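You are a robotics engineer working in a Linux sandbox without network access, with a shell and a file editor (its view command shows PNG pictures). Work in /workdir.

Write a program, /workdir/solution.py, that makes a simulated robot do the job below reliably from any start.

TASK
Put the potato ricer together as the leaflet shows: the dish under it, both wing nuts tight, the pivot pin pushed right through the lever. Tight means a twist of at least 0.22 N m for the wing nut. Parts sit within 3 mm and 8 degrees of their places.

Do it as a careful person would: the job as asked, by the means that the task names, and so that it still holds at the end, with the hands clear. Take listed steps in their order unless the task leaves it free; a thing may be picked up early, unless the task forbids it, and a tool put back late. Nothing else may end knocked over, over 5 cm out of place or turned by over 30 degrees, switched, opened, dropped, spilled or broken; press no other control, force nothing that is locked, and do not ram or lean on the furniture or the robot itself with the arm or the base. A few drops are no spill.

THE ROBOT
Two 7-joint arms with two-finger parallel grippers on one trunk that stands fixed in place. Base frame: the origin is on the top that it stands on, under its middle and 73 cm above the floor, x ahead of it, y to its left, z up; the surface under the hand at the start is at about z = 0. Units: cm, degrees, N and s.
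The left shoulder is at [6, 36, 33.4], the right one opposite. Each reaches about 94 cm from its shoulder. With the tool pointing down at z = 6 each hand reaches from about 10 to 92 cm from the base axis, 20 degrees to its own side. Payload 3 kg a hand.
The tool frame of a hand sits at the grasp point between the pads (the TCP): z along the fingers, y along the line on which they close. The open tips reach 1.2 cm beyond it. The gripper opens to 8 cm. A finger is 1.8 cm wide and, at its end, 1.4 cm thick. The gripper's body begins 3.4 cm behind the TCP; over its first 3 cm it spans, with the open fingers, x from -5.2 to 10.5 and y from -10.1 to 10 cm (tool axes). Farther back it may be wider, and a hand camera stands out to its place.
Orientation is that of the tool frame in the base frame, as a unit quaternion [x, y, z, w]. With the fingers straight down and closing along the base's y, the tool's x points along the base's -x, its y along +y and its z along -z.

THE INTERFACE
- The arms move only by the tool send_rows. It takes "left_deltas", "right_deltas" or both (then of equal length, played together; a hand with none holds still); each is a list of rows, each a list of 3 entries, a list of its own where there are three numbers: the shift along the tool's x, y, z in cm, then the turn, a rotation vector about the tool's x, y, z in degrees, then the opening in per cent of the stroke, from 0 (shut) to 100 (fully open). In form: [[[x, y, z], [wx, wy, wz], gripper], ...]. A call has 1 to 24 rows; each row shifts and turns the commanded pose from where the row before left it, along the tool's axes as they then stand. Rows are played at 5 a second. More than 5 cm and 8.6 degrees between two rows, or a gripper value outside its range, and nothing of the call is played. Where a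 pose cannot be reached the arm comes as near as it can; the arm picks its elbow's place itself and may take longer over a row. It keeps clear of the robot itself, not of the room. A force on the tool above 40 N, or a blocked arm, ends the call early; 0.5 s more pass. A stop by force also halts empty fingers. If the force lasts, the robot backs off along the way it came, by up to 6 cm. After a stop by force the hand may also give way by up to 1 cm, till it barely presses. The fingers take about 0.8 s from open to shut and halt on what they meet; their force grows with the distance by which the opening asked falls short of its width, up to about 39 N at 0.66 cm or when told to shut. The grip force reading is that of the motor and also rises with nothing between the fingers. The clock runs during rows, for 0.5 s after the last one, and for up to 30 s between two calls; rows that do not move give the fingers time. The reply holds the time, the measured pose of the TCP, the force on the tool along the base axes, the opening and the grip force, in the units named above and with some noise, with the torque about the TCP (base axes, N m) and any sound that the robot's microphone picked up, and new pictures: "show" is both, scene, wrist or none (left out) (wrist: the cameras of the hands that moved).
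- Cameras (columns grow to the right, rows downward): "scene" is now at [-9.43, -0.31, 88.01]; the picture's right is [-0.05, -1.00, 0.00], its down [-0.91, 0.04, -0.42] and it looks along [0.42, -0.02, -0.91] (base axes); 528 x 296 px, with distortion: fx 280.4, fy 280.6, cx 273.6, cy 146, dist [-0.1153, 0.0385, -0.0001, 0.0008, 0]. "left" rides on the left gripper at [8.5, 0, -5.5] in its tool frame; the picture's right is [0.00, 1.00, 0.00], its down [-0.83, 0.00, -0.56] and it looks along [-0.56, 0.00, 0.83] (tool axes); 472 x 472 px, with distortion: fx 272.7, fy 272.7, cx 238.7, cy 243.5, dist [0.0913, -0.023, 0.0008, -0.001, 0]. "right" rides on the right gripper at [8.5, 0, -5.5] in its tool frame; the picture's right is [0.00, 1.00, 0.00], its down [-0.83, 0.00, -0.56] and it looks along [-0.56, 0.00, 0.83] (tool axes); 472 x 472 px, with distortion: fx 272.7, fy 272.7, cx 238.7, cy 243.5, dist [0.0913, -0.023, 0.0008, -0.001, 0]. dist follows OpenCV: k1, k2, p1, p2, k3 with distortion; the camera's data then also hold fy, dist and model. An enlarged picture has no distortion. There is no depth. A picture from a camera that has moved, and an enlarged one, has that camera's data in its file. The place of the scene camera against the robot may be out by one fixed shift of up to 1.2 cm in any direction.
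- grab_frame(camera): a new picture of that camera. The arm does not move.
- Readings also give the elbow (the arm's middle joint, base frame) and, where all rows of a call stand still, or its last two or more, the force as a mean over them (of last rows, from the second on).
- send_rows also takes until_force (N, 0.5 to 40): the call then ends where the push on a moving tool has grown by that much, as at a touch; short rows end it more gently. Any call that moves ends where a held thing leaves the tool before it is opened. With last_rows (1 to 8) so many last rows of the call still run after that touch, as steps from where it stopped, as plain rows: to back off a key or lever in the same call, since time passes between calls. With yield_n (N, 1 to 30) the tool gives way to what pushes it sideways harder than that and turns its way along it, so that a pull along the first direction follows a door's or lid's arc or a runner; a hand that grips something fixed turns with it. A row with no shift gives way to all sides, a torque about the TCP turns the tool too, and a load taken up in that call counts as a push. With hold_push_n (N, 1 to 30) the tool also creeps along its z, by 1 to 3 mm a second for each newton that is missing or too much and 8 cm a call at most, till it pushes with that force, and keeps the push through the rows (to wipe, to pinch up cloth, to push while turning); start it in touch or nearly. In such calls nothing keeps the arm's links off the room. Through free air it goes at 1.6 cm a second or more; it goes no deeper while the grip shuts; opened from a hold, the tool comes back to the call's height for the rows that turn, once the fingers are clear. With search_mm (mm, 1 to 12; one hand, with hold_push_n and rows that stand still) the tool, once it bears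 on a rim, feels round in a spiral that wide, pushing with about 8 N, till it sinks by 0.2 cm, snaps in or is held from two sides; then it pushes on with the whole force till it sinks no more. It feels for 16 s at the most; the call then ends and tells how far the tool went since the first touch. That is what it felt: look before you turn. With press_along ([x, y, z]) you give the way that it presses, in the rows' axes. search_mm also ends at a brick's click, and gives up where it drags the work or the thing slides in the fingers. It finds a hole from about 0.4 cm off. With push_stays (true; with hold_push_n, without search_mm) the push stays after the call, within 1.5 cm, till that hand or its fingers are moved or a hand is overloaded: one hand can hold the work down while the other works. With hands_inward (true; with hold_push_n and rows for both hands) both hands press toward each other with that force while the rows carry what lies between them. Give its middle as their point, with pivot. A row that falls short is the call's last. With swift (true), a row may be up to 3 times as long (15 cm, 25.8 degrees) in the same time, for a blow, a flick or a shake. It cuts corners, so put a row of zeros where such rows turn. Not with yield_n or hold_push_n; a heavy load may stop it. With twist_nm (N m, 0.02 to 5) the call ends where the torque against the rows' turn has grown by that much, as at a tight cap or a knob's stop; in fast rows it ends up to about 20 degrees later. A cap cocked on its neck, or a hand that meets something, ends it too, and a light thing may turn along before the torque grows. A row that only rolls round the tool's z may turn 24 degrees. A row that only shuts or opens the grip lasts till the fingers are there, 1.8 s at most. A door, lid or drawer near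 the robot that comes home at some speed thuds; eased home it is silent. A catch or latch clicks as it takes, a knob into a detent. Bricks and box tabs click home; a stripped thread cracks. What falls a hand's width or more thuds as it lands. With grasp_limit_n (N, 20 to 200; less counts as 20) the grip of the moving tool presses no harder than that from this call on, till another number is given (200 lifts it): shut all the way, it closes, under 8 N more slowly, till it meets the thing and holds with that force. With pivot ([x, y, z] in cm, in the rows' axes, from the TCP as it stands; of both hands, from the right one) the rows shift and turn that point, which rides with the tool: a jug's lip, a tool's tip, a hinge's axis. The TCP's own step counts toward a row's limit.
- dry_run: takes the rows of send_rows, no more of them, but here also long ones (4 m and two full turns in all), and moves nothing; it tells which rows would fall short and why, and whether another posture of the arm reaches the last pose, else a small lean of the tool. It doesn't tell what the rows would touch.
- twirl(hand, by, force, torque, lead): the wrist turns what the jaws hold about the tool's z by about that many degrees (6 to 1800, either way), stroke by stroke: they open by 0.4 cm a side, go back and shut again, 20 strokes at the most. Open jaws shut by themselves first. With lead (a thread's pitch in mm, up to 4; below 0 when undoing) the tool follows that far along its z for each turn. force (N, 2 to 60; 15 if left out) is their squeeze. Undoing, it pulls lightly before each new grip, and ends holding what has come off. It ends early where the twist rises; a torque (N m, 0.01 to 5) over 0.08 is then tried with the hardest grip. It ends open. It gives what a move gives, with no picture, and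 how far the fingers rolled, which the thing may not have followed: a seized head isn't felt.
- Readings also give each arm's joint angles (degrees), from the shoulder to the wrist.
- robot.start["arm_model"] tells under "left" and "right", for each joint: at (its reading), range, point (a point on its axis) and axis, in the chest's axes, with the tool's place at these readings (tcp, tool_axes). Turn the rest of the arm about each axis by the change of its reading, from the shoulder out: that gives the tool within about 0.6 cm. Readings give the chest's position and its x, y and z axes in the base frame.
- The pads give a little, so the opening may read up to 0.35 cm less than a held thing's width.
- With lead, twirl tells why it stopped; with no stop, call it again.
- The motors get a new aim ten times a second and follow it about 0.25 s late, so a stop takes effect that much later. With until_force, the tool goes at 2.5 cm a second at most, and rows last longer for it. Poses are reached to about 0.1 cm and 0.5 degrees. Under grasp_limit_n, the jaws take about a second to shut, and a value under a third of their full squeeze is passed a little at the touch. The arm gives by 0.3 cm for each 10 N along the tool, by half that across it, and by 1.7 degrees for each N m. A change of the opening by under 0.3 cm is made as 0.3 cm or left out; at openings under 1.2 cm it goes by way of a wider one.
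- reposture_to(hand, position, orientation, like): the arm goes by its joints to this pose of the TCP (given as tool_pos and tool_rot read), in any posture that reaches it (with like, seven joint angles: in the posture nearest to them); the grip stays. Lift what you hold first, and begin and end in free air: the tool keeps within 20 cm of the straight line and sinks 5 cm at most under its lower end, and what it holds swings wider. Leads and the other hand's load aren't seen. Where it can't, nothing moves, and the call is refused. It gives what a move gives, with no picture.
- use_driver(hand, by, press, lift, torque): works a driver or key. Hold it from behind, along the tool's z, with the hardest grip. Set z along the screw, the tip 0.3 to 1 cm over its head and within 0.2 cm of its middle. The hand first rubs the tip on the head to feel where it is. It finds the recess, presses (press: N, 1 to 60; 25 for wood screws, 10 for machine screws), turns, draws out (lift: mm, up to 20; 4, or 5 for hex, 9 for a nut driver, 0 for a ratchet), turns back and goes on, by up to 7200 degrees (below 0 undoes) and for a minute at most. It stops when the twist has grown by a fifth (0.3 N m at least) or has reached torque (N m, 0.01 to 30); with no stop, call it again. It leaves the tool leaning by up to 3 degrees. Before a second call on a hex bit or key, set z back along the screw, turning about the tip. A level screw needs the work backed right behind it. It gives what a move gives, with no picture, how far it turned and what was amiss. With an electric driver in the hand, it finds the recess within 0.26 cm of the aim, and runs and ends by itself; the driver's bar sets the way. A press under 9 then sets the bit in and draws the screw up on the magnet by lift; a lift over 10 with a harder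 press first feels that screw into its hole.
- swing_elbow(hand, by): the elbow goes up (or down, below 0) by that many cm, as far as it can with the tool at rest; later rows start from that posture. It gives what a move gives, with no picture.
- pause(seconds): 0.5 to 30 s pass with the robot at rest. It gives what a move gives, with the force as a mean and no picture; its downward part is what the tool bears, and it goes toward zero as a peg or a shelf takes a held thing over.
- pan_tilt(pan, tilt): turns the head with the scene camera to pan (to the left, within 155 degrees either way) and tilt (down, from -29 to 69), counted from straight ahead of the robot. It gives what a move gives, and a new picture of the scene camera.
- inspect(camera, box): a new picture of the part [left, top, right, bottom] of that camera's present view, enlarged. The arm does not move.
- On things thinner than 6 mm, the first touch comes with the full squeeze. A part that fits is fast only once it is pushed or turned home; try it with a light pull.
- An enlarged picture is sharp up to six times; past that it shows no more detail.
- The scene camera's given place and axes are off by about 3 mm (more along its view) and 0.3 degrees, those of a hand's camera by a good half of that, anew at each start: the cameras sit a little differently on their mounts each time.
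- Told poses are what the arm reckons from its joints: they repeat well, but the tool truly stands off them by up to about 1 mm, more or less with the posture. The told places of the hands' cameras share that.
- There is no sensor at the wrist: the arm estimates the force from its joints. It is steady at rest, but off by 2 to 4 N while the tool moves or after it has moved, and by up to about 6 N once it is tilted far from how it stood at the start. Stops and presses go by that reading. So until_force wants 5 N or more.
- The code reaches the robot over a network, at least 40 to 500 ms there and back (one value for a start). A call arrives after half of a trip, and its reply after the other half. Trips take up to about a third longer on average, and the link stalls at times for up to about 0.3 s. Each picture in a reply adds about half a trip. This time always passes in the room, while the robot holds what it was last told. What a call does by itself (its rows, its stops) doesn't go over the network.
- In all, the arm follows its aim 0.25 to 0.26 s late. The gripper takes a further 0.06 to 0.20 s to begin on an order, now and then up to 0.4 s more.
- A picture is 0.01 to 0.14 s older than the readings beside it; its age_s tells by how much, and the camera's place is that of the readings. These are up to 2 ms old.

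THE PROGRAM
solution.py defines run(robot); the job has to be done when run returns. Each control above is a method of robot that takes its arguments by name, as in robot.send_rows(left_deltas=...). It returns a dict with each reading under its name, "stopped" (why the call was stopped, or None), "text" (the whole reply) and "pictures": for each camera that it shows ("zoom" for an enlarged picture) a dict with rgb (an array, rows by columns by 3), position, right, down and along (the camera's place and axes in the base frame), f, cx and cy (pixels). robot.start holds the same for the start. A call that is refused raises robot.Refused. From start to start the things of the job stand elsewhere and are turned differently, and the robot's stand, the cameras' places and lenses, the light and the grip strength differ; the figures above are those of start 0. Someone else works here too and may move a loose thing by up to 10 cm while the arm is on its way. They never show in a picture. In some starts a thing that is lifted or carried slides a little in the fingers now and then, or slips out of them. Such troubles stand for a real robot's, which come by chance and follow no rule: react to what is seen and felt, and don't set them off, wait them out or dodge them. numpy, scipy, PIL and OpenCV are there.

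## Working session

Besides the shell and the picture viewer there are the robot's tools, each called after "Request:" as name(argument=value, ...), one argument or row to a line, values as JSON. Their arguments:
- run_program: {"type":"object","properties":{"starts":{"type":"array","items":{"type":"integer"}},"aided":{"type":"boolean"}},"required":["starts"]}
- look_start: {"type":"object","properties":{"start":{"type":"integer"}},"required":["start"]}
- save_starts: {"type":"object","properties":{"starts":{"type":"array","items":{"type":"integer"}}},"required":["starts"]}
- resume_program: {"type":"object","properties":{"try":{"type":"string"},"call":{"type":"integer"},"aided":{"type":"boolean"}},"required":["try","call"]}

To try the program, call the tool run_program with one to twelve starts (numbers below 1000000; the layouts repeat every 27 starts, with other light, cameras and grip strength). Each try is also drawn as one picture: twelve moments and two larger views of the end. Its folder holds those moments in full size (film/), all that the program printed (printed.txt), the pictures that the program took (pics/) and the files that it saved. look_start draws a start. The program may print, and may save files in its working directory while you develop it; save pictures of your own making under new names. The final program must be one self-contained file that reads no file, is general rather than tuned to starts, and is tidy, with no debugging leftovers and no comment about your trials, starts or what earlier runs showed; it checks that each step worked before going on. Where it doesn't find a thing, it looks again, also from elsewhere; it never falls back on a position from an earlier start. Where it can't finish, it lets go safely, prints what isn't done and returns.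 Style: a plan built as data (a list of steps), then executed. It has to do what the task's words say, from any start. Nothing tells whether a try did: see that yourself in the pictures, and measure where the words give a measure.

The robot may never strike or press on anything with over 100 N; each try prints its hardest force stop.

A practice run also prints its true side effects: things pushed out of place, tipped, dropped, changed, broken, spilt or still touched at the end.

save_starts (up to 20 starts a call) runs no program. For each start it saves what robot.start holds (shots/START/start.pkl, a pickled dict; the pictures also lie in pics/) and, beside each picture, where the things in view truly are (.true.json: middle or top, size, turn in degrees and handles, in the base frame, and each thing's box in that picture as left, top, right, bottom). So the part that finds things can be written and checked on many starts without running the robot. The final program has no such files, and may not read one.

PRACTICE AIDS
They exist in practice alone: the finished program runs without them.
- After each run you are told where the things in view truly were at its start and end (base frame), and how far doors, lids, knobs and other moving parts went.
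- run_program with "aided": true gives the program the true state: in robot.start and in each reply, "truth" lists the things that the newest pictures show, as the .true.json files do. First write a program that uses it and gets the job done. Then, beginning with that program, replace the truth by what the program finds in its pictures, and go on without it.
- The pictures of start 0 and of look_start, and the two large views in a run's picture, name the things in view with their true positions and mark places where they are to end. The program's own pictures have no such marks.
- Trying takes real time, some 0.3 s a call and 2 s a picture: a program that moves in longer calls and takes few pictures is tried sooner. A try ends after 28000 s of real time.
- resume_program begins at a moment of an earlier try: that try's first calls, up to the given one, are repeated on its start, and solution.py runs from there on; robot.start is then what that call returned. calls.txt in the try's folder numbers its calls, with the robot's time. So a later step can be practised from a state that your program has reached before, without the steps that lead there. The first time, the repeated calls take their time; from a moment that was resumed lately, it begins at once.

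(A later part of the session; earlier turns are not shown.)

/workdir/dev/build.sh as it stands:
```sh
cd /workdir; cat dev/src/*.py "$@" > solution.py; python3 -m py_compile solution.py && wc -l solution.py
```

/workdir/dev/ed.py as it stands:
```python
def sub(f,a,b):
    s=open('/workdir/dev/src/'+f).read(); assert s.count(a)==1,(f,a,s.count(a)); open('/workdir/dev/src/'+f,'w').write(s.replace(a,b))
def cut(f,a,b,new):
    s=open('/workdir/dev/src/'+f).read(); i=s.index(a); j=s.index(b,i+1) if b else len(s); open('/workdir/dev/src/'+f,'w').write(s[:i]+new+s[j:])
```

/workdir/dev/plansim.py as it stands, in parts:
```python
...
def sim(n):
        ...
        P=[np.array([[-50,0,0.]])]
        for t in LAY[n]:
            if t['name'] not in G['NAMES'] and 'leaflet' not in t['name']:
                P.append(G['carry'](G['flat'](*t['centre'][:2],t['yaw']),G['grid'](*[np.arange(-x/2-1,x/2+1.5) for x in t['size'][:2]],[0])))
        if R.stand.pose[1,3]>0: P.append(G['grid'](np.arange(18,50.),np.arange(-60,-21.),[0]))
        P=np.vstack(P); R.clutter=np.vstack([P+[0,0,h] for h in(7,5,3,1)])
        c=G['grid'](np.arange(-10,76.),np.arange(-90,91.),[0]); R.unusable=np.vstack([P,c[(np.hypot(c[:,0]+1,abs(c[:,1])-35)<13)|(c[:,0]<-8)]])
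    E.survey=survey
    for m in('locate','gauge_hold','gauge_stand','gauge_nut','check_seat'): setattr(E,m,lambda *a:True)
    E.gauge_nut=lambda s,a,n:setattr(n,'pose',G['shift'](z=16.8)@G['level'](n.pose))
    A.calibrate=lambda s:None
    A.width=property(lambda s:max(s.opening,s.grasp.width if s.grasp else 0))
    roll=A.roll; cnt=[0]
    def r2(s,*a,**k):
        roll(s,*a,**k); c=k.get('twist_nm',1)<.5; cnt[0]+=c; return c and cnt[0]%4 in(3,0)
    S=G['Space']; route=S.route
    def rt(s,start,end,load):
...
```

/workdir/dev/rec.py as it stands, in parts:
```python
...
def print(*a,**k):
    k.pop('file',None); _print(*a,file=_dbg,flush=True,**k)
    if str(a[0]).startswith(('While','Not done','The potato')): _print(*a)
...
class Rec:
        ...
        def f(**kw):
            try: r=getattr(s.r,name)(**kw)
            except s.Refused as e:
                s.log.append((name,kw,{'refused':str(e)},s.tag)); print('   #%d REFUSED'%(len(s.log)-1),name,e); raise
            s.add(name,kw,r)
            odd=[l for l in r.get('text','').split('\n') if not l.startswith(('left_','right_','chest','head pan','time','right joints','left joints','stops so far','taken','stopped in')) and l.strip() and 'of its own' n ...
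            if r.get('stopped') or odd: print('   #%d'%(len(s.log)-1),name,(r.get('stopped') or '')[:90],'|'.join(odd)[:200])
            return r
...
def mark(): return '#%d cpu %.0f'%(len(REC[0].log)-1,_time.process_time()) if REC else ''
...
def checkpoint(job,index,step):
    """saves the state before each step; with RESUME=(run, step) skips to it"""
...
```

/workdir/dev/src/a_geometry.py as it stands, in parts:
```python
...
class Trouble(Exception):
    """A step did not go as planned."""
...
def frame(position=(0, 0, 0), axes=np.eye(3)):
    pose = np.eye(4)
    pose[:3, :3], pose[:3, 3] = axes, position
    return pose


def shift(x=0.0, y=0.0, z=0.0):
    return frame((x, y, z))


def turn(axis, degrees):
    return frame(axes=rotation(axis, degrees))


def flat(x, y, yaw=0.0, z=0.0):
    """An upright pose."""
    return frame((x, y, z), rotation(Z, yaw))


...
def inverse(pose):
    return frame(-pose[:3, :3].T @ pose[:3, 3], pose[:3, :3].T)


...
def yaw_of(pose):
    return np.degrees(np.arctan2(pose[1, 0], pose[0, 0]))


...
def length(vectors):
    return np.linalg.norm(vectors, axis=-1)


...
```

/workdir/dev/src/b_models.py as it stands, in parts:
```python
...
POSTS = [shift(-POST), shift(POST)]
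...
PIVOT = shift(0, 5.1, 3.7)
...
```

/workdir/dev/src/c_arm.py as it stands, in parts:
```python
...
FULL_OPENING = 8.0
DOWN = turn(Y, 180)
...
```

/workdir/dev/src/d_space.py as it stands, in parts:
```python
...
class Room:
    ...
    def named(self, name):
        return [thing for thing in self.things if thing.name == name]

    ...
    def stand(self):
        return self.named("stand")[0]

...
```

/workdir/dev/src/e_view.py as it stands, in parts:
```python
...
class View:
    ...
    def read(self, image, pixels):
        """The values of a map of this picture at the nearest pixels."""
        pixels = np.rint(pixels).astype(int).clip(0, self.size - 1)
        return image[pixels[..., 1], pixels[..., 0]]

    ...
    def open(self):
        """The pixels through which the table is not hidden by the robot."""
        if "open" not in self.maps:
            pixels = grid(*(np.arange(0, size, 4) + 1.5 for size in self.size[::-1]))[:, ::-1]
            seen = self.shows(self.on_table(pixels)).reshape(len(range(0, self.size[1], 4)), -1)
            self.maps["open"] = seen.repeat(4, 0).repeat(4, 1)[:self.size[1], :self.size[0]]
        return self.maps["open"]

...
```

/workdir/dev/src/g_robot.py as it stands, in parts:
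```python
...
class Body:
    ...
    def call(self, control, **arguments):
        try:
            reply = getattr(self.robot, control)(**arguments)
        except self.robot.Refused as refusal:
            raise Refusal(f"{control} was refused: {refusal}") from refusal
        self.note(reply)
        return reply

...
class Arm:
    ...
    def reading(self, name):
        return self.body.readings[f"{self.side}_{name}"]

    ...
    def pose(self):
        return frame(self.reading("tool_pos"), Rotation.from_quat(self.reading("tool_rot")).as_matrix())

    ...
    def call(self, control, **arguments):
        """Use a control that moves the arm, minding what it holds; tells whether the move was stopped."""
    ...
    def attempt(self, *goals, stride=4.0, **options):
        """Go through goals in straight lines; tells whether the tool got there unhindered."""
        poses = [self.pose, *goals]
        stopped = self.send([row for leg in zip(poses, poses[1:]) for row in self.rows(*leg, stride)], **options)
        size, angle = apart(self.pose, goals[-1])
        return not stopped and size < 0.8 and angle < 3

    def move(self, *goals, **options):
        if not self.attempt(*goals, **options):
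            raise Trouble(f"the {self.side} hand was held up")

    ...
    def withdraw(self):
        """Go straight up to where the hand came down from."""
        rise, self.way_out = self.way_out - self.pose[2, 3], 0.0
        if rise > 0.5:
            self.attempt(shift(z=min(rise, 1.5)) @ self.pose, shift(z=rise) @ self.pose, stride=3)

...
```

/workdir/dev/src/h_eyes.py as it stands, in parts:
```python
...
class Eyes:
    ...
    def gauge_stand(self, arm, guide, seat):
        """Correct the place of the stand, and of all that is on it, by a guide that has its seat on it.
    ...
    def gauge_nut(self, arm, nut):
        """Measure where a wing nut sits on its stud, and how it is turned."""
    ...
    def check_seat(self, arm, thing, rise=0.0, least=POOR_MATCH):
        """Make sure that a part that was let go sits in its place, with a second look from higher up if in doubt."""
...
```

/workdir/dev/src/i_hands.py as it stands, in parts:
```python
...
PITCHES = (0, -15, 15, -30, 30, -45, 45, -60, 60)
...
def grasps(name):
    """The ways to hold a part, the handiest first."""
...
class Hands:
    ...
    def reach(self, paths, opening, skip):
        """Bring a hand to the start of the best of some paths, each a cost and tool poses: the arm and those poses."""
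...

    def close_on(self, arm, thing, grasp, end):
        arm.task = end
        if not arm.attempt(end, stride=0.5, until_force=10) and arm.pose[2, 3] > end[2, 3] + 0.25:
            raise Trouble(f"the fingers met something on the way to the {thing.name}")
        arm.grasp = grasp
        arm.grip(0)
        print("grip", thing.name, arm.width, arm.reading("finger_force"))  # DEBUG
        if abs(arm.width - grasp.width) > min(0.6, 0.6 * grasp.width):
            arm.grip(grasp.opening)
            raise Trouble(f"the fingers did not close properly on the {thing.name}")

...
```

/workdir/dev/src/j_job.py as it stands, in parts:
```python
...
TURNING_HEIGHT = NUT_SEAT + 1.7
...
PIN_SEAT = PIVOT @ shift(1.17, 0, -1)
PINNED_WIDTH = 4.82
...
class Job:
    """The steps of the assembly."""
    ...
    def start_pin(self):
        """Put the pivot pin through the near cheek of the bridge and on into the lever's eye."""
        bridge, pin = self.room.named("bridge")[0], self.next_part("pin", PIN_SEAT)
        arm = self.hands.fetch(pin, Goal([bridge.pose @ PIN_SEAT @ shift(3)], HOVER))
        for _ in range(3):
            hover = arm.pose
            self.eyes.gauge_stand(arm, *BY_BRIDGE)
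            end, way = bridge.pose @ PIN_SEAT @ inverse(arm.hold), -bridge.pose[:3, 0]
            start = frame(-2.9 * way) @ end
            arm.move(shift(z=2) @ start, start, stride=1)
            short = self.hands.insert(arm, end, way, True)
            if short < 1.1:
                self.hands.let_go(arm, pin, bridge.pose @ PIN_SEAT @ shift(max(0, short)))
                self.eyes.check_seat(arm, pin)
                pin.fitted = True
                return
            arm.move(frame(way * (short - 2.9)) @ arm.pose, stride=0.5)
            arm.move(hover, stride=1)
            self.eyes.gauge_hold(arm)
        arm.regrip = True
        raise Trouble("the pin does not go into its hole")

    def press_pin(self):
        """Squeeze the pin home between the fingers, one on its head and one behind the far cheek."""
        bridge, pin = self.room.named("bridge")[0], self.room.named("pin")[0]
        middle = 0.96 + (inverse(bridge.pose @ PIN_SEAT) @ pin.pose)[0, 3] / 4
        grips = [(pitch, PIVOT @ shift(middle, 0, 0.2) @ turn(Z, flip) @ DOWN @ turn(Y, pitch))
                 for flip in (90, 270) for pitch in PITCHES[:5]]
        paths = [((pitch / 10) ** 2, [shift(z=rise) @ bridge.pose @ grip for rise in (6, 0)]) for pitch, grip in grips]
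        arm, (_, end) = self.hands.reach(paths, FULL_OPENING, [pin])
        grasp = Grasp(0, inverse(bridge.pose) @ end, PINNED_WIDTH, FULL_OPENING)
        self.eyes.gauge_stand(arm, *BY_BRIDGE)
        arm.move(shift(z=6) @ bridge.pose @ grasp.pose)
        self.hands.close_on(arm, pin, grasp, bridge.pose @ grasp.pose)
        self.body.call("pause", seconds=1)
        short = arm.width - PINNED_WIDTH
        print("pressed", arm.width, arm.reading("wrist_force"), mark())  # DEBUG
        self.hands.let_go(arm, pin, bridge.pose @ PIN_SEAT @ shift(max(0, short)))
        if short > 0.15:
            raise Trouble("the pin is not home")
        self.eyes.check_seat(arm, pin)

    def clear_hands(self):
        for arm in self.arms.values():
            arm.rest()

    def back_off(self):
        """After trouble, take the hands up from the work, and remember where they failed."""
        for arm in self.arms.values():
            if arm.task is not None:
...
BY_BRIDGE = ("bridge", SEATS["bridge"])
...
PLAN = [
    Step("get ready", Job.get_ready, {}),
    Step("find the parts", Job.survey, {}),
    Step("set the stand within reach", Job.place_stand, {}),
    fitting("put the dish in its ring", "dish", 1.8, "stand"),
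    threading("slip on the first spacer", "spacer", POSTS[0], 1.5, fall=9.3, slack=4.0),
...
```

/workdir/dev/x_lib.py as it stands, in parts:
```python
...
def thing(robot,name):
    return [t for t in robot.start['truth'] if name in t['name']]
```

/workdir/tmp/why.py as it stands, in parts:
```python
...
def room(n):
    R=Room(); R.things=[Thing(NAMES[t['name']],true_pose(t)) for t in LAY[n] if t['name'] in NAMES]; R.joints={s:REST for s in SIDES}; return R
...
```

View /workdir/tmp/a.png

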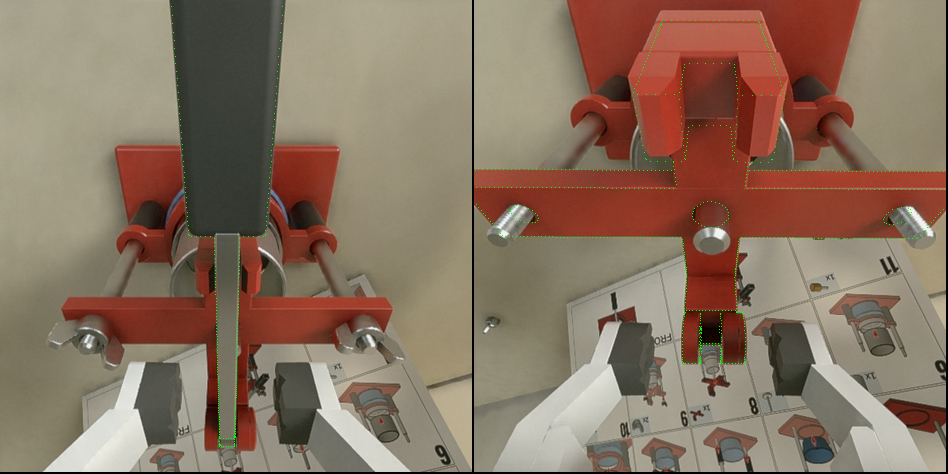

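```bash
cd /workdir; python3 - <<'E'
exec(open('/workdir/dev/ed.py').read())
sub('i_hands','''    def close_on(self, arm, thing, grasp, end):
        arm.task = end
        if not arm.attempt(end, stride=0.5, until_force=10) and arm.pose[2, 3] > end[2, 3] + 0.25:
            raise Trouble(f"the fingers met something on the way to the {thing.name}")
        arm.grasp = grasp
        arm.grip(0)
''','''    def straddle(self, arm, thing, end):
        arm.task = end
        if not arm.attempt(end, stride=0.5, until_force=10) and arm.pose[2, 3] > end[2, 3] + 0.25:
            raise Trouble(f"the fingers met something on the way to the {thing.name}")

    def close_on(self, arm, thing, grasp, end):
        self.straddle(arm, thing, end)
        arm.grasp = grasp
        arm.grip(0)
''')
sub('j_job','''                self.eyes.check_seat(arm, pin)
                pin.fitted = True
''','''                pin.fitted = True
''')
cut('j_job','    def press_pin(self):','    def clear_hands','''    def press_pin(self):
        """Squeeze the pin home between the fingers, one on its head and one behind the far cheek."""
        bridge, pin = self.room.named("bridge")[0], self.room.named("pin")[0]
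        if not pin.fitted:
            self.start_pin()
        middle = 0.96 + (inverse(bridge.pose @ PIN_SEAT) @ pin.pose)[0, 3] / 4
        grips = [(pitch, PIVOT @ shift(middle, 0, 0.2) @ turn(Z, flip) @ DOWN @ turn(Y, pitch))
                 for flip in (90, 270) for pitch in PITCHES[:5]]
        paths = [((pitch / 10) ** 2, [shift(z=rise) @ bridge.pose @ grip for rise in (6, 0)]) for pitch, grip in grips]
        arm, (_, end) = self.hands.reach(paths, FULL_OPENING, [pin])
        grip = inverse(bridge.pose) @ end
        self.eyes.gauge_stand(arm, *BY_BRIDGE)
        arm.move(shift(z=6) @ bridge.pose @ grip)
        self.hands.straddle(arm, pin, bridge.pose @ grip)
        arm.grip(0)
        self.body.call("pause", seconds=1)
        short = arm.width - PINNED_WIDTH
        print("pressed", arm.width, arm.reading("wrist_force"), mark())  # DEBUG
        arm.grip(FULL_OPENING)
        if short < -0.6:
            pin.fitted, pin.lost = False, True
            raise Trouble("the pin has dropped out")
        pin.pose = bridge.pose @ PIN_SEAT @ shift(max(0, short))
        if short > 0.2:
            raise Trouble("the pin is not home")

''')
E
cat dev/ed.py; sed -i "s/for m in('locate','gauge_hold','gauge_stand','gauge_nut','check_seat')/for m in('locate','gauge_hold','gauge_stand','gauge_nut','check_seat','gauge_lever')/" dev/plansim.py
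cat > tmp/x2.py <<'E'
RESUME=('025_start14', 15)
def work(robot):
    job=Job(robot); checkpoint(job,15,PLAN[15]); self=job
    for post in POSTS:
        nut = min(self.room.named("nut"), key=lambda each: length((each.pose - self.room.stand.pose @ post)[:2, 3]))
        grasp = grasps("nut")[0]._replace(opening=4.8)
        firsts = [flat(*nut.pose[:2, 3], yaw, TURNING_HEIGHT) @ DOWN for yaw in range(0, 360, 20)]
        paths = [(0, [shift(z=7) @ first] + [first @ turn(Z, roll) for roll in range(0, 211, 30)]) for first in firsts]
        arm, (_, first, *_) = self.hands.reach(paths, grasp.opening, [nut])
        arm.move(shift(z=4) @ first)
        self.eyes.gauge_nut(arm, nut)
        first = frame((*nut.pose[:2, 3], TURNING_HEIGHT), first[:3, :3])
        roll = yaw_of(inverse(first) @ nut.pose @ grasp.pose) % 180
        arm.move(*[shift(z=4) @ first @ turn(Z, angle) for angle in (roll / 2, roll)])
        self.hands.close_on(arm, nut, grasp, first @ turn(Z, roll))
        def rep(k):
            ts=[t for t in job.body.readings['truth'] if t['name']=='wing nut' and length(np.subtract(t['centre'][:2],nut.pose[:2,3]))<1]
            print('  roll',k,'Mz %.2f'%arm.reading('moment')[2],'w',arm.width,[(t['yaw'],t['foot_top_z']) for t in ts])
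        rep(0); k=0
        for d in [-4]*18+[4]*26:
            arm.roll(d,2); k+=d; rep(k)
        arm.roll(-15,5); arm.grip(4.8); arm.withdraw()
E
bash dev/build.sh dev/rec.py tmp/x2.py
```

```text
def sub(f,a,b):
    s=open('/workdir/dev/src/'+f).read(); assert s.count(a)==1,(f,a,s.count(a)); open('/workdir/dev/src/'+f,'w').write(s.replace(a,b))
def cut(f,a,b,new):
    s=open('/workdir/dev/src/'+f).read(); i=s.index(a); j=s.index(b,i+1) if b else len(s); open('/workdir/dev/src/'+f,'w').write(s[:i]+new+s[j:])
2227 solution.pyTraceback (most recent call last):
  File "<stdin>", line 2, in <module>
  File "<string>", line 2, in sub
FileNotFoundError: [Errno 2] No such file or directory: '/workdir/dev/src/i_hands'
```

```bash
cd /workdir; cat > dev/ed.py <<'E'
def _p(f): return '/workdir/dev/src/'+f+('' if f.endswith('.py') else '.py')
def sub(f,a,b):
    s=open(_p(f)).read(); assert s.count(a)==1,(f,a,s.count(a)); open(_p(f),'w').write(s.replace(a,b))
def cut(f,a,b,new):
    s=open(_p(f)).read(); i=s.index(a); j=s.index(b,i+1) if b else len(s); open(_p(f),'w').write(s[:i]+new+s[j:])
E
python3 - <<'E'
exec(open('/workdir/dev/ed.py').read())
sub('i_hands','''    def close_on(self, arm, thing, grasp, end):
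        arm.task = end
        if not arm.attempt(end, stride=0.5, until_force=10) and arm.pose[2, 3] > end[2, 3] + 0.25:
            raise Trouble(f"the fingers met something on the way to the {thing.name}")
        arm.grasp = grasp
        arm.grip(0)
''','''    def straddle(self, arm, thing, end):
        arm.task = end
        if not arm.attempt(end, stride=0.5, until_force=10) and arm.pose[2, 3] > end[2, 3] + 0.25:
            raise Trouble(f"the fingers met something on the way to the {thing.name}")

    def close_on(self, arm, thing, grasp, end):
        self.straddle(arm, thing, end)
        arm.grasp = grasp
        arm.grip(0)
''')
sub('j_job','''                self.eyes.check_seat(arm, pin)
                pin.fitted = True
''','''                pin.fitted = True
''')
cut('j_job','    def press_pin(self):','    def clear_hands','''    def press_pin(self):
        """Squeeze the pin home between the fingers, one on its head and one behind the far cheek."""
        bridge, pin = self.room.named("bridge")[0], self.room.named("pin")[0]
        if not pin.fitted:
            self.start_pin()
        middle = 0.96 + (inverse(bridge.pose @ PIN_SEAT) @ pin.pose)[0, 3] / 4
        grips = [(pitch, PIVOT @ shift(middle, 0, 0.2) @ turn(Z, flip) @ DOWN @ turn(Y, pitch))
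                 for flip in (90, 270) for pitch in PITCHES[:5]]
        paths = [((pitch / 10) ** 2, [shift(z=rise) @ bridge.pose @ grip for rise in (6, 0)]) for pitch, grip in grips]
        arm, (_, end) = self.hands.reach(paths, FULL_OPENING, [pin])
        grip = inverse(bridge.pose) @ end
        self.eyes.gauge_stand(arm, *BY_BRIDGE)
        arm.move(shift(z=6) @ bridge.pose @ grip)
        self.hands.straddle(arm, pin, bridge.pose @ grip)
        arm.grip(0)
        self.body.call("pause", seconds=1)
        short = arm.width - PINNED_WIDTH
        print("pressed", arm.width, arm.reading("wrist_force"), mark())  # DEBUG
        arm.grip(FULL_OPENING)
        if short < -0.6:
            pin.fitted, pin.lost = False, True
            raise Trouble("the pin has dropped out")
        pin.pose = bridge.pose @ PIN_SEAT @ shift(max(0, short))
        if short > 0.2:
            raise Trouble("the pin is not home")

''')
E
bash dev/build.sh dev/rec.py tmp/x2.py; (python3 dev/plansim.py $(seq 0 26) > tmp/plansim.txt 2>&1 &)
```

```text
2235 solution.py
```

Request:
resume_program(
  try="025_start14",
  call=494,
  aided=true,
)

```text
start 14: the program ran to its end; ended at 1162 s after 115 calls; force stops 0; side effects: none; picture: runs/029_start14/film.png
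truly, at the start (base frame, cm): ricer stand middle [29.1, 33.3, 9.2], turned -88.0 degrees; spacer tube middle [30.8, 58.4, 2.8], turned -61.0 degrees; ricer cradle middle [40.8, 58.7, 0.5], turned -77.0 degrees; ricing sieve middle [42.1, 40.9, 1.0], turned -82.0 degrees; ricer barrel middle [40.9, 24.7, 3.0], turned -99.0 degrees; ricer plunger middle [31.0, 13.5, 5.5], turned -78.0 degrees; ricer bridge middle [16.2, 11.3, 2.4], turned -66.0 degrees; ricer lever middle [32.5, -4.8, 0.9], turned -96.0 degrees; pivot pin middle [45.9, 13.2, 1.0], turned -82.0 degrees; wing nut middle [40.5, 13.4, 1.0], turned -85.0 degrees; ricer leaflet middle [59.8, 33.3, 13.3], turned -87.0 degrees; short vented board middle [45.5, -30.5, 3.2], turned -90.0 degrees; green lid knob middle [23.5, -17.5, 1.7], turned -180.0 degrees; short vented board middle [41.5, -30.5, 3.2], turned -90.0 degrees; short vented board middle [37.5, -30.5, 3.2], turned -90.0 degrees
truly, at the end (base frame, cm): ricer stand middle [29.8, 1.6, 9.2], turned -86.0 degrees; mash dish middle [29.9, 1.6, 3.7], turned -177.0 degrees; spacer tube middle [30.3, -5.4, 4.3], turned -158.0 degrees; spacer tube middle [29.3, 8.6, 4.3], turned 141.0 degrees; ricer cradle middle [29.8, 1.6, 7.5], turned -86.0 degrees; ricing sieve middle [29.8, 1.6, 8.4], turned -131.0 degrees; ricer barrel middle [29.8, 1.6, 10.7], turned -105.0 degrees; ricer plunger middle [29.8, 1.6, 13.2], turned -85.0 degrees; ricer bridge middle [30.0, 1.6, 18.2], turned -86.0 degrees; ricer lever middle [46.0, -6.2, 0.9], turned -5.0 degrees; wing nut middle [30.3, -5.4, 17.8], turned 73.0 degrees; wing nut middle [29.3, 8.6, 17.8], turned -118.0 degrees; green lid knob middle [23.5, -17.5, 1.7], turned -180.0 degrees; long vented board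 middle [29.5, -30.5, 3.2], turned -90.0 degrees; short vented board middle [33.5, -30.5, 3.2], turned -90.0 degrees; long vented board middle [25.5, -30.5, 3.2], turned -90.0 degrees
```

```bash
cd /workdir; cut -c1-90 runs/029_start14/dbg.txt | sed 's/  roll //' | paste - - | cut -c1-150
```

```text
== 15 lay the lever in the bridge 983.8 #0 cpu 0	nut [ 0.09 -0.01 -0.02 -0.06  0.04  0.35] 16.88 0.62
   nut nut 0.62 err [-0.01  0.01  0.08] yaw 0.0 tilt 0.0/0 #8 cpu 7	grip nut 1.78 28.2
0 Mz 0.03 w 1.78 [(-123.0, [16.8, 18.8])]	-4 Mz -0.02 w 1.78 [(-123.0, [16.8, 18.8])]
-8 Mz 0.03 w 1.78 [(-123.0, [16.8, 18.8])]	-12 Mz 0.17 w 1.75 [(-123.0, [16.8, 18.8])]
-16 Mz 0.31 w 1.71 [(-123.0, [16.8, 18.8])]	-20 Mz 0.36 w 1.68 [(-123.0, [16.8, 18.8])]
-24 Mz 0.11 w 1.68 [(-123.0, [16.8, 18.8])]	-28 Mz -0.04 w 1.71 [(-122.0, [16.8, 18.8])]
-32 Mz -0.02 w 1.71 [(-122.0, [16.8, 18.8])]	-36 Mz -0.38 w 1.78 [(-122.0, [16.8, 18.8])]
-40 Mz -0.42 w 1.78 [(-119.0, [16.8, 18.8])]	-44 Mz -0.48 w 1.78 [(-115.0, [16.8, 18.8])]
-48 Mz -0.19 w 1.78 [(-111.0, [16.8, 18.8])]	-52 Mz -0.18 w 1.78 [(-106.0, [16.8, 18.8])]
-56 Mz -0.23 w 1.78 [(-102.0, [16.8, 18.8])]	-60 Mz -0.13 w 1.78 [(-98.0, [16.8, 18.8])]
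-64 Mz -0.10 w 1.78 [(-93.0, [16.8, 18.8])]	-68 Mz -0.09 w 1.78 [(-89.0, [16.8, 18.8])]
-72 Mz 0.02 w 1.78 [(-85.0, [16.8, 18.8])]	-68 Mz 0.10 w 1.75 [(-87.0, [16.8, 18.8])]
-64 Mz 0.07 w 1.75 [(-91.0, [16.8, 18.8])]	-60 Mz 0.01 w 1.71 [(-90.0, [16.8, 18.8])]
-56 Mz 0.06 w 1.68 [(-91.0, [16.8, 18.8])]	-52 Mz 0.11 w 1.68 [(-93.0, [16.8, 18.8])]
-48 Mz 0.18 w 1.68 [(-96.0, [16.8, 18.8])]	-44 Mz 0.26 w 1.68 [(-99.0, [16.8, 18.8])]
-40 Mz 0.32 w 1.68 [(-102.0, [16.8, 18.8])]	-36 Mz 0.46 w 1.68 [(-105.0, [16.8, 18.8])]
-32 Mz 0.31 w 1.71 [(-105.0, [16.8, 18.8])]	-28 Mz 0.26 w 1.75 [(-105.0, [16.8, 18.8])]
-24 Mz 0.38 w 1.78 [(-106.0, [16.8, 18.8])]	-20 Mz 0.37 w 1.78 [(-106.0, [16.8, 18.8])]
-16 Mz 0.24 w 1.78 [(-106.0, [16.8, 18.8])]	-12 Mz 0.11 w 1.78 [(-106.0, [16.8, 18.8])]
-8 Mz 0.22 w 1.78 [(-106.0, [16.8, 18.8])]	-4 Mz 0.13 w 1.75 [(-106.0, [16.8, 18.8])]
0 Mz 0.11 w 1.71 [(-106.0, [16.8, 18.8])]	4 Mz 0.17 w 1.68 [(-106.0, [16.8, 18.8])]
8 Mz 0.24 w 1.68 [(-106.0, [16.8, 18.8])]	12 Mz 0.36 w 1.71 [(-106.0, [16.8, 18.8])]
16 Mz 0.33 w 1.71 [(-106.0, [16.8, 18.8])]	20 Mz 0.36 w 1.75 [(-109.0, [16.8, 18.8])]
24 Mz 0.49 w 1.75 [(-112.0, [16.8, 18.8])]	28 Mz 0.62 w 1.78 [(-115.0, [16.8, 18.8])]
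32 Mz 0.78 w 1.78 [(-118.0, [16.8, 18.8])]	nut [-0.05  0.02 -0.1  -0.01 -0.02  1.08] 16.79 0.57
   nut nut 0.57 err [-0.02  0.03 -0.01] yaw -0.0 tilt 0.0/0 #65 cpu 16	grip nut 1.78 28.7
0 Mz -0.09 w 1.78 [(70.0, [16.8, 18.8])]	-4 Mz -0.16 w 1.78 [(71.0, [16.8, 18.8])]
-8 Mz -0.03 w 1.78 [(71.0, [16.8, 18.8])]	-12 Mz 0.05 w 1.75 [(71.0, [16.8, 18.8])]
-16 Mz 0.10 w 1.71 [(71.0, [16.8, 18.8])]	-20 Mz 0.06 w 1.68 [(71.0, [16.8, 18.8])]
-24 Mz -0.11 w 1.68 [(71.0, [16.8, 18.8])]	-28 Mz -0.37 w 1.71 [(71.0, [16.8, 18.8])]
-32 Mz -0.31 w 1.71 [(71.0, [16.8, 18.8])]	-36 Mz -0.25 w 1.75 [(74.0, [16.8, 18.8])]
-40 Mz -0.15 w 1.75 [(78.0, [16.8, 18.8])]	-44 Mz -0.05 w 1.75 [(83.0, [16.8, 18.8])]
-48 Mz -0.11 w 1.75 [(87.0, [16.8, 18.8])]	-52 Mz -0.10 w 1.75 [(91.0, [16.8, 18.8])]
-56 Mz -0.11 w 1.75 [(95.0, [16.8, 18.8])]	-60 Mz -0.09 w 1.75 [(99.0, [16.8, 18.8])]
-64 Mz -0.09 w 1.71 [(103.0, [16.8, 18.8])]	-68 Mz -0.04 w 1.71 [(107.0, [16.8, 18.8])]
-72 Mz 0.04 w 1.71 [(111.0, [16.8, 18.8])]	-68 Mz 0.02 w 1.71 [(108.0, [16.8, 18.8])]
-64 Mz 0.01 w 1.71 [(106.0, [16.8, 18.8])]	-60 Mz -0.11 w 1.68 [(106.0, [16.8, 18.8])]
-56 Mz -0.07 w 1.68 [(102.0, [16.8, 18.8])]	-52 Mz 0.01 w 1.68 [(99.0, [16.8, 18.8])]
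-48 Mz -0.01 w 1.68 [(96.0, [16.8, 18.8])]	-44 Mz -0.01 w 1.68 [(92.0, [16.8, 18.8])]
-40 Mz 0.01 w 1.68 [(89.0, [16.8, 18.8])]	-36 Mz 0.05 w 1.68 [(85.0, [16.8, 18.8])]
-32 Mz 0.05 w 1.68 [(82.0, [16.8, 18.8])]	-28 Mz 0.07 w 1.68 [(79.0, [16.8, 18.8])]
-24 Mz 0.21 w 1.68 [(76.0, [16.8, 18.8])]	-20 Mz 0.18 w 1.71 [(74.0, [16.8, 18.8])]
-16 Mz 0.17 w 1.71 [(74.0, [16.8, 18.8])]	-12 Mz 0.20 w 1.75 [(74.0, [16.8, 18.8])]
-8 Mz 0.06 w 1.78 [(74.0, [16.8, 18.8])]	-4 Mz 0.13 w 1.78 [(74.0, [16.8, 18.8])]
0 Mz 0.09 w 1.78 [(73.0, [16.8, 18.8])]	4 Mz 0.07 w 1.78 [(73.0, [16.8, 18.8])]
8 Mz -0.03 w 1.75 [(73.0, [16.8, 18.8])]	12 Mz -0.17 w 1.71 [(73.0, [16.8, 18.8])]
16 Mz -0.11 w 1.68 [(73.0, [16.8, 18.8])]	20 Mz 0.02 w 1.68 [(73.0, [16.8, 18.8])]
24 Mz 0.15 w 1.68 [(73.0, [16.8, 18.8])]	28 Mz 0.15 w 1.71 [(73.0, [16.8, 18.8])]
32 Mz 0.24 w 1.75 [(73.0, [16.8, 18.8])]	
```

```bash
cd /workdir; python3 - <<'E'
s=open('tmp/x2.py').read()
s=s.replace("[(t['yaw'],t['foot_top_z']) for t in ts])","[t['yaw'] for t in ts],[t['yaw'] for t in job.body.readings['truth'] if t['name']=='ricer stand'],arm.reading('wrist_force')[:2])")
s=s.replace("for d in [-4]*18+[4]*26:","for d in [-30,-20,-20,20,20,20,20]+[3]*24:")
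s=s.replace("range(0, 211, 30)","range(0, 271, 30)")
open('tmp/x2.py','w').write(s)
E
bash dev/build.sh dev/rec.py tmp/x2.py
```

```text
2235 solution.py
```

Request:
resume_program(
  try="025_start14",
  call=494,
  aided=true,
)

```text
start 14: the program ran to its end; ended at 1097 s after 60 calls; force stops 0; side effects: none; picture: runs/030_start14/film.png
truly, at the start (base frame, cm): ricer stand middle [29.1, 33.3, 9.2], turned -88.0 degrees; spacer tube middle [30.8, 58.4, 2.8], turned -61.0 degrees; ricer cradle middle [40.8, 58.7, 0.5], turned -77.0 degrees; ricing sieve middle [42.1, 40.9, 1.0], turned -82.0 degrees; ricer barrel middle [40.9, 24.7, 3.0], turned -99.0 degrees; ricer plunger middle [31.0, 13.5, 5.5], turned -78.0 degrees; ricer bridge middle [16.2, 11.3, 2.4], turned -66.0 degrees; ricer lever middle [32.5, -4.8, 0.9], turned -96.0 degrees; pivot pin middle [45.9, 13.2, 1.0], turned -82.0 degrees; wing nut middle [40.5, 13.4, 1.0], turned -85.0 degrees; ricer leaflet middle [59.8, 33.3, 13.3], turned -87.0 degrees; short vented board middle [45.5, -30.5, 3.2], turned -90.0 degrees; green lid knob middle [23.5, -17.5, 1.7], turned -180.0 degrees; short vented board middle [41.5, -30.5, 3.2], turned -90.0 degrees; short vented board middle [37.5, -30.5, 3.2], turned -90.0 degrees
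truly, at the end (base frame, cm): ricer stand middle [29.3, 1.4, 9.2], turned -93.0 degrees; mash dish middle [29.5, 1.3, 3.7], turned 177.0 degrees; spacer tube middle [29.0, -5.6, 4.3], turned -164.0 degrees; spacer tube middle [29.7, 8.3, 4.3], turned 134.0 degrees; ricer cradle middle [29.4, 1.3, 7.5], turned -93.0 degrees; ricing sieve middle [29.3, 1.3, 8.4], turned -137.0 degrees; ricer barrel middle [29.3, 1.4, 10.7], turned -111.0 degrees; ricer plunger middle [29.3, 1.3, 13.2], turned -92.0 degrees; ricer bridge middle [29.6, 1.3, 18.2], turned -93.0 degrees; ricer lever middle [46.0, -6.2, 0.9], turned -5.0 degrees; pivot pin middle [45.9, 13.2, 1.0], turned -82.0 degrees; wing nut middle [29.0, -5.6, 17.8], turned 64.0 degrees; wing nut middle [29.7, 8.4, 17.8], turned -159.0 degrees; green lid knob middle [23.5, -17.5, 1.7], turned -180.0 degrees; short vented board middle [37.5, -30.5, 3.2], turned -90.0 degrees; short vented board middle [41.5, -30.5, 3.2], turned -90.0 degrees
ork(rec)
         ~~~~^^^^^
  File "solution.py", line 2224, in work
    self.eyes.gauge_nut(arm, nut)
    ~~~~~~~~~~~~~~~~~~~^^^^^^^^^^
  File "solution.py", line 1513, in gauge_nut
    raise Trouble("the wing nut was not seen on its stud")
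<run_path>.Trouble: the wing nut was not seen on its stud
```

```bash
cd /workdir; cut -c1-130 runs/030_start14/dbg.txt | sed 's/  roll //' ; cat tmp/plansim.txt
```

```text
== 15 lay the lever in the bridge 983.8 #0 cpu 0
nut [ 0.11  0.   -0.05 -0.05  0.05  1.05] 16.86 0.62
   nut nut 0.62 err [-0.02 -0.02  0.06] yaw 0.7 tilt 0.0/0 #8 cpu 7
grip nut 1.78 27.7
0 Mz 0.19 w 1.78 [-123.0] [-86.0] [3.6, -2.6]
-30 Mz -0.17 w 1.71 [-122.0] [-86.0] [0.6, -1.0]
-50 Mz -0.13 w 1.78 [-108.0] [-86.0] [-0.5, -1.6]
-70 Mz 0.19 w 1.75 [-86.0] [-86.0] [-3.3, -1.7]
-50 Mz 0.10 w 1.68 [-94.0] [-86.0] [2.3, -1.5]
-30 Mz 0.37 w 1.71 [-105.0] [-86.0] [-1.7, -3.4]
-10 Mz 0.15 w 1.78 [-105.0] [-86.0] [-2.5, -0.7]
10 Mz 0.32 w 1.68 [-105.0] [-86.0] [-0.8, -0.5]
13 Mz 0.22 w 1.71 [-106.0] [-86.0] [-1.0, 1.0]
16 Mz 0.28 w 1.71 [-106.0] [-86.0] [-2.3, -1.6]
19 Mz 0.35 w 1.75 [-107.0] [-86.0] [0.0, 0.9]
22 Mz 0.48 w 1.78 [-109.0] [-86.0] [0.2, -3.6]
25 Mz 0.64 w 1.78 [-112.0] [-86.0] [-2.5, -3.9]
28 Mz 0.71 w 1.78 [-114.0] [-86.0] [-0.7, 2.0]
31 Mz 0.83 w 1.78 [-116.0] [-86.0] [-1.0, 0.1]
34 Mz 0.83 w 1.82 [-119.0] [-86.0] [-0.1, -1.3]
37 Mz 0.88 w 1.82 [-121.0] [-86.0] [2.8, 2.4]
40 Mz 0.89 w 1.82 [-124.0] [-86.0] [4.0, 1.4]
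43 Mz 0.91 w 1.85 [-127.0] [-87.0] [2.6, -6.6]
46 Mz 0.98 w 1.85 [-129.0] [-87.0] [5.3, 0.4]
49 Mz 1.08 w 1.85 [-132.0] [-87.0] [5.8, -4.7]
52 Mz 1.17 w 1.85 [-135.0] [-87.0] [6.4, -5.9]
55 Mz 1.30 w 1.85 [-137.0] [-87.0] [6.3, -0.2]
58 Mz 1.51 w 1.85 [-140.0] [-87.0] [6.6, -2.3]
61 Mz 1.60 w 1.85 [-143.0] [-87.0] [6.8, -5.2]
64 Mz 1.49 w 1.89 [-145.0] [-87.0] [6.6, 1.1]
67 Mz 1.59 w 2.03 [-146.0] [-87.0] [3.0, -6.6]
70 Mz 1.66 w 2.1 [-148.0] [-87.0] [6.1, -0.4]
73 Mz 1.78 w 2.13 [-150.0] [-87.0] [5.3, -3.4]
76 Mz 1.81 w 2.17 [-152.0] [-87.0] [4.4, -5.7]
79 Mz 1.24 w 2.27 [-155.0] [-89.0] [6.7, -8.5]
82 Mz 1.32 w 2.27 [-159.0] [-93.0] [5.2, -12.5]
nut [ -0.27   0.83  -0.95  -0.19   0.13 172.  ] 15.95 0.3
identify stand 0.45@29,1/0 0.38@29,1/0
Traceback (most recent call last):
  File "solution.py", line 2209, in run
    try: work(rec)
         ~~~~^^^^^
  File "solution.py", line 2224, in work
    self.eyes.gauge_nut(arm, nut)
    ~~~~~~~~~~~~~~~~~~~^^^^^^^^^^
  File "solution.py", line 1513, in gauge_nut
    raise Trouble("the wing nut was not seen on its stud")
<run_path>.Trouble: the wing nut was not seen on its stud

0 cpu 81 sim 723 site 12.6 [ 28.4 -17.6] -37 [] disL11 spaR23/8 spaR24/8 craR25 sieL14 barL5 pluL5 briR32/12 nutR51/10 nutR31/18 levR33/24 pinL17
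    While trying to press the pivot pin home: the pin has dropped out.
    While trying to press the pivot pin home: the pin was not found.
    While trying to press the pivot pin home: the pin was not found.
    While trying to press the pivot pin home: the pin was not found.
    While trying to press the pivot pin home: the pin was not found.
    While trying to press the pivot pin home: the pin was not found.
    While trying to press the pivot pin home: the pin was not found.
    While trying to press the pivot pin home: the pin was not found.
    Not done: press the pivot pin home; take the hands away.
1 cpu 96 sim 695 site 10.4 [31.05  0.18] -110 ['cradle', 'sieve'] craR4 craR10 sieL4 sieL8 disL14 spaR11 spaR17/8 craR11 sieL14 barL7 pluL13/2 briR73/25 nutR27 nutR25/2 levR34/24 pinR25/2
    While trying to press the pivot pin home: the pin has dropped out.
    While trying to press the pivot pin home: the pin was not found.
    While trying to press the pivot pin home: the pin was not found.
    While trying to press the pivot pin home: the pin was not found.
    While trying to press the pivot pin home: the pin was not found.
    While trying to press the pivot pin home: the pin was not found.
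    While trying to press the pivot pin home: the pin was not found.
    While trying to press the pivot pin home: the pin was not found.
    Not done: press the pivot pin home; take the hands away.
2 cpu 106 sim 717 site 9.3 [26.56  1.1 ] -106 ['dish', 'cradle'] disR5 disR10 craL6/2 craR11/3 disL12 spaR13/2 spaR19/2 craR10 sieR14 barR7/2 pluR10/2 briL34/2 nutR13/2 nutR22/8 levR27/18 pinR29/2
    While trying to press the pivot pin home: the pin has dropped out.
    While trying to press the pivot pin home: the pin was not found.
    While trying to press the pivot pin home: the pin was not found.
    While trying to press the pivot pin home: the pin was not found.
    While trying to press the pivot pin home: the pin was not found.
    While trying to press the pivot pin home: the pin was not found.
    While trying to press the pivot pin home: the pin was not found.
    While trying to press the pivot pin home: the pin was not found.
    Not done: press the pivot pin home; take the hands away.
3 cpu 116 sim 753 site 15.9 [31.12 -1.66] -108 ['dish', 'cradle', 'sieve'] craR7/2 craR12/2 disL5 disL11 sieL4 sieL7 disL12 spaL11/2 spaR51/2 craR15 sieL16 barL9 pluR15/8 briR37/9 nutR10/2 nutR37/8 levR28/18 pinR21/2
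    While trying to press the pivot pin home: the pin has dropped out.
    While trying to press the pivot pin home: the pin was not found.
    While trying to press the pivot pin home: the pin was not found.
    While trying to press the pivot pin home: the pin was not found.
    While trying to press the pivot pin home: the pin was not found.
    While trying to press the pivot pin home: the pin was not found.
    While trying to press the pivot pin home: the pin was not found.
    While trying to press the pivot pin home: the pin was not found.
    Not done: press the pivot pin home; take the hands away.
4 cpu 96 sim 678 site 19.9 [26.14 13.22] -93 ['bridge', 'pin'] pinR14/2 pinR23/10 briR5 briR10/2 disL27 spaL30/18 spaL13/2 craL34 sieR28 barR6 pluR6 briR10/2 nutR17/2 nutL14/2 levR33 pinR8
    While trying to press the pivot pin home: the pin has dropped out.
    While trying to press the pivot pin home: the pin was not found.
    While trying to press the pivot pin home: the pin was not found.
    While trying to press the pivot pin home: the pin was not found.
    While trying to press the pivot pin home: the pin was not found.
    While trying to press the pivot pin home: the pin was not found.
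    While trying to press the pivot pin home: the pin was not found.
    While trying to press the pivot pin home: the pin was not found.
    Not done: press the pivot pin home; take the hands away.
5 cpu 87 sim 662 site 7.7 [31.54 -3.13] -99 ['cradle'] craL5 craL10/2 disL12 spaR10 spaL14/2 craL10 sieR22 barR9/2 pluR11/2 briR68/22 nutR11/2 nutR16/2 levR28/18 pinR27
    While trying to press the pivot pin home: the pin has dropped out.
    While trying to press the pivot pin home: the pin was not found.
    While trying to press the pivot pin home: the pin was not found.
    While trying to press the pivot pin home: the pin was not found.
    While trying to press the pivot pin home: the pin was not found.
    While trying to press the pivot pin home: the pin was not found.
    While trying to press the pivot pin home: the pin was not found.
    While trying to press the pivot pin home: the pin was not found.
    Not done: press the pivot pin home; take the hands away.
6 cpu 95 sim 665 site 8.0 [31.51 -2.9 ] -106 ['cradle'] craL4 craL10/2 disL15 spaR10 spaR16/2 craR11 sieR18 barL10 pluR11/2 briR58/4 nutR15/2 nutR14/2 levR24 pinR20/2
    While trying to press the pivot pin home: the pin has dropped out.
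    While trying to press the pivot pin home: the pin was not found.
    While trying to press the pivot pin home: the pin was not found.
    While trying to press the pivot pin home: the pin was not found.
    While trying to press the pivot pin home: the pin was not found.
    While trying to press the pivot pin home: the pin was not found.
    While trying to press the pivot pin home: the pin was not found.
    While trying to press the pivot pin home: the pin was not found.
    Not done: press the pivot pin home; take the hands away.
7 cpu 103 sim 675 site 8.2 [26.18 -2.19] -99 ['dish'] disR5 disR11 disL10 spaR14/2 spaR15/8 craL49/3 sieL12 barL6 pluL10/2 briL21/2 nutR10 nutR17/2 levR29 pinR21/2
    While trying to press the pivot pin home: the pin has dropped out.
    While trying to press the pivot pin home: the pin was not found.
    While trying to press the pivot pin home: the pin was not found.
    While trying to press the pivot pin home: the pin was not found.
    While trying to press the pivot pin home: the pin was not found.
    While trying to press the pivot pin home: the pin was not found.
    While trying to press the pivot pin home: the pin was not found.
    While trying to press the pivot pin home: the pin was not found.
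    Not done: press the pivot pin home; take the hands away.
8 cpu 102 sim 720 site 10.8 [27.5   0.36] -85 ['bridge', 'lever'] briR6 briR14 levR3 levR25/10 disL31/2 spaL22/8 spaL18/2 craL28/3 sieL20 barR11 pluR9 briL13 nutR13 nutL11 levR58/16 pinR16
    While trying to press the pivot pin home: the pin has dropped out.
    While trying to press the pivot pin home: the pin was not found.
    While trying to press the pivot pin home: the pin was not found.
    While trying to press the pivot pin home: the pin was not found.
    While trying to press the pivot pin home: the pin was not found.
    While trying to press the pivot pin home: the pin was not found.
    While trying to press the pivot pin home: the pin was not found.
    While trying to press the pivot pin home: the pin was not found.
    Not done: press the pivot pin home; take the hands away.
9 cpu 96 sim 640 site 11.1 [25.73 -4.04] -98 ['dish'] disL6 disL9/2 disL9 spaR14/2 spaR16/8 craL14 sieL11 barL7 pluL13/2 briR74/25 nutR17/2 nutR24/8 levR34/24 pinR29/2
    While trying to press the pivot pin home: the pin has dropped out.
    While trying to press the pivot pin home: the pin was not found.
    While trying to press the pivot pin home: the pin was not found.
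    While trying to press the pivot pin home: the pin was not found.
    While trying to press the pivot pin home: the pin was not found.
    While trying to press the pivot pin home: the pin was not found.
    While trying to press the pivot pin home: the pin was not found.
    While trying to press the pivot pin home: the pin was not found.
    Not done: press the pivot pin home; take the hands away.
10 cpu 89 sim 622 site 5.5 [25.65 -3.69] -101 [] disR18 spaR10/2 spaR22/2 craL11 sieL16 barL7 pluL11/2 briR94/25 nutR35/18 nutR18/8 levR41/24 pinR31/2
    While trying to press the pivot pin home: the pin has dropped out.
    While trying to press the pivot pin home: the pin was not found.
    While trying to press the pivot pin home: the pin was not found.
    While trying to press the pivot pin home: the pin was not found.
    While trying to press the pivot pin home: the pin was not found.
    While trying to press the pivot pin home: the pin was not found.
    While trying to press the pivot pin home: the pin was not found.
    While trying to press the pivot pin home: the pin was not found.
    Not done: press the pivot pin home; take the hands away.
11 cpu 91 sim 703 site 10.7 [26.97  1.17] -96 ['lever', 'pin'] levL7 levL13 pinR29/18 pinNinf pinR35/18 disL44 spaL18/8 spaL10/2 craL11 sieL17 barL8/2 pluL7/2 briR22/2 nutR22/10 nutL12/2 levR19 pinR31/8
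    While trying to press the pivot pin home: the pin has dropped out.
    While trying to press the pivot pin home: the pin was not found.
    While trying to press the pivot pin home: the pin was not found.
    While trying to press the pivot pin home: the pin was not found.
    While trying to press the pivot pin home: the pin was not found.
    While trying to press the pivot pin home: the pin was not found.
    While trying to press the pivot pin home: the pin was not found.
    While trying to press the pivot pin home: the pin was not found.
    Not done: press the pivot pin home; take the hands away.
12 cpu 104 sim 743 site 12.6 [25.65 -0.14] -85 ['bridge', 'lever'] levL4 levR9 briR6/2 briR38/2 disL37 spaL20/8 spaL17/8 craL19 sieL20 barL9/2 pluL9/2 briL27/2 nutR29/10 nutL13/2 levR22 pinNinf pinL16/10 pinL47/18 pinR21/2
    While trying to press the pivot pin home: the pin has dropped out.
    While trying to press the pivot pin home: the pin was not found.
    While trying to press the pivot pin home: the pin was not found.
    While trying to press the pivot pin home: the pin was not found.
    While trying to press the pivot pin home: the pin was not found.
    While trying to press the pivot pin home: the pin was not found.
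    While trying to press the pivot pin home: the pin was not found.
    While trying to press the pivot pin home: the pin was not found.
    Not done: press the pivot pin home; take the hands away.
13 cpu 114 sim 724 site 11.4 [31.78 -2.32] -112 ['dish', 'cradle'] craL7/3 craL11/3 disL5 disL11/2 disR13 spaR8 spaL18/8 craL9 sieR20 barL10 pluL13/2 briR72/22 nutR11 nutR16/2 levR26/18 pinNinf pinR17/12 pinR22/12 pinL14/2
    While trying to press the pivot pin home: the pin has dropped out.
    While trying to press the pivot pin home: the pin was not found.
    While trying to press the pivot pin home: the pin was not found.
    While trying to press the pivot pin home: the pin was not found.
    While trying to press the pivot pin home: the pin was not found.
    While trying to press the pivot pin home: the pin was not found.
    While trying to press the pivot pin home: the pin was not found.
    While trying to press the pivot pin home: the pin was not found.
    Not done: press the pivot pin home; take the hands away.
```

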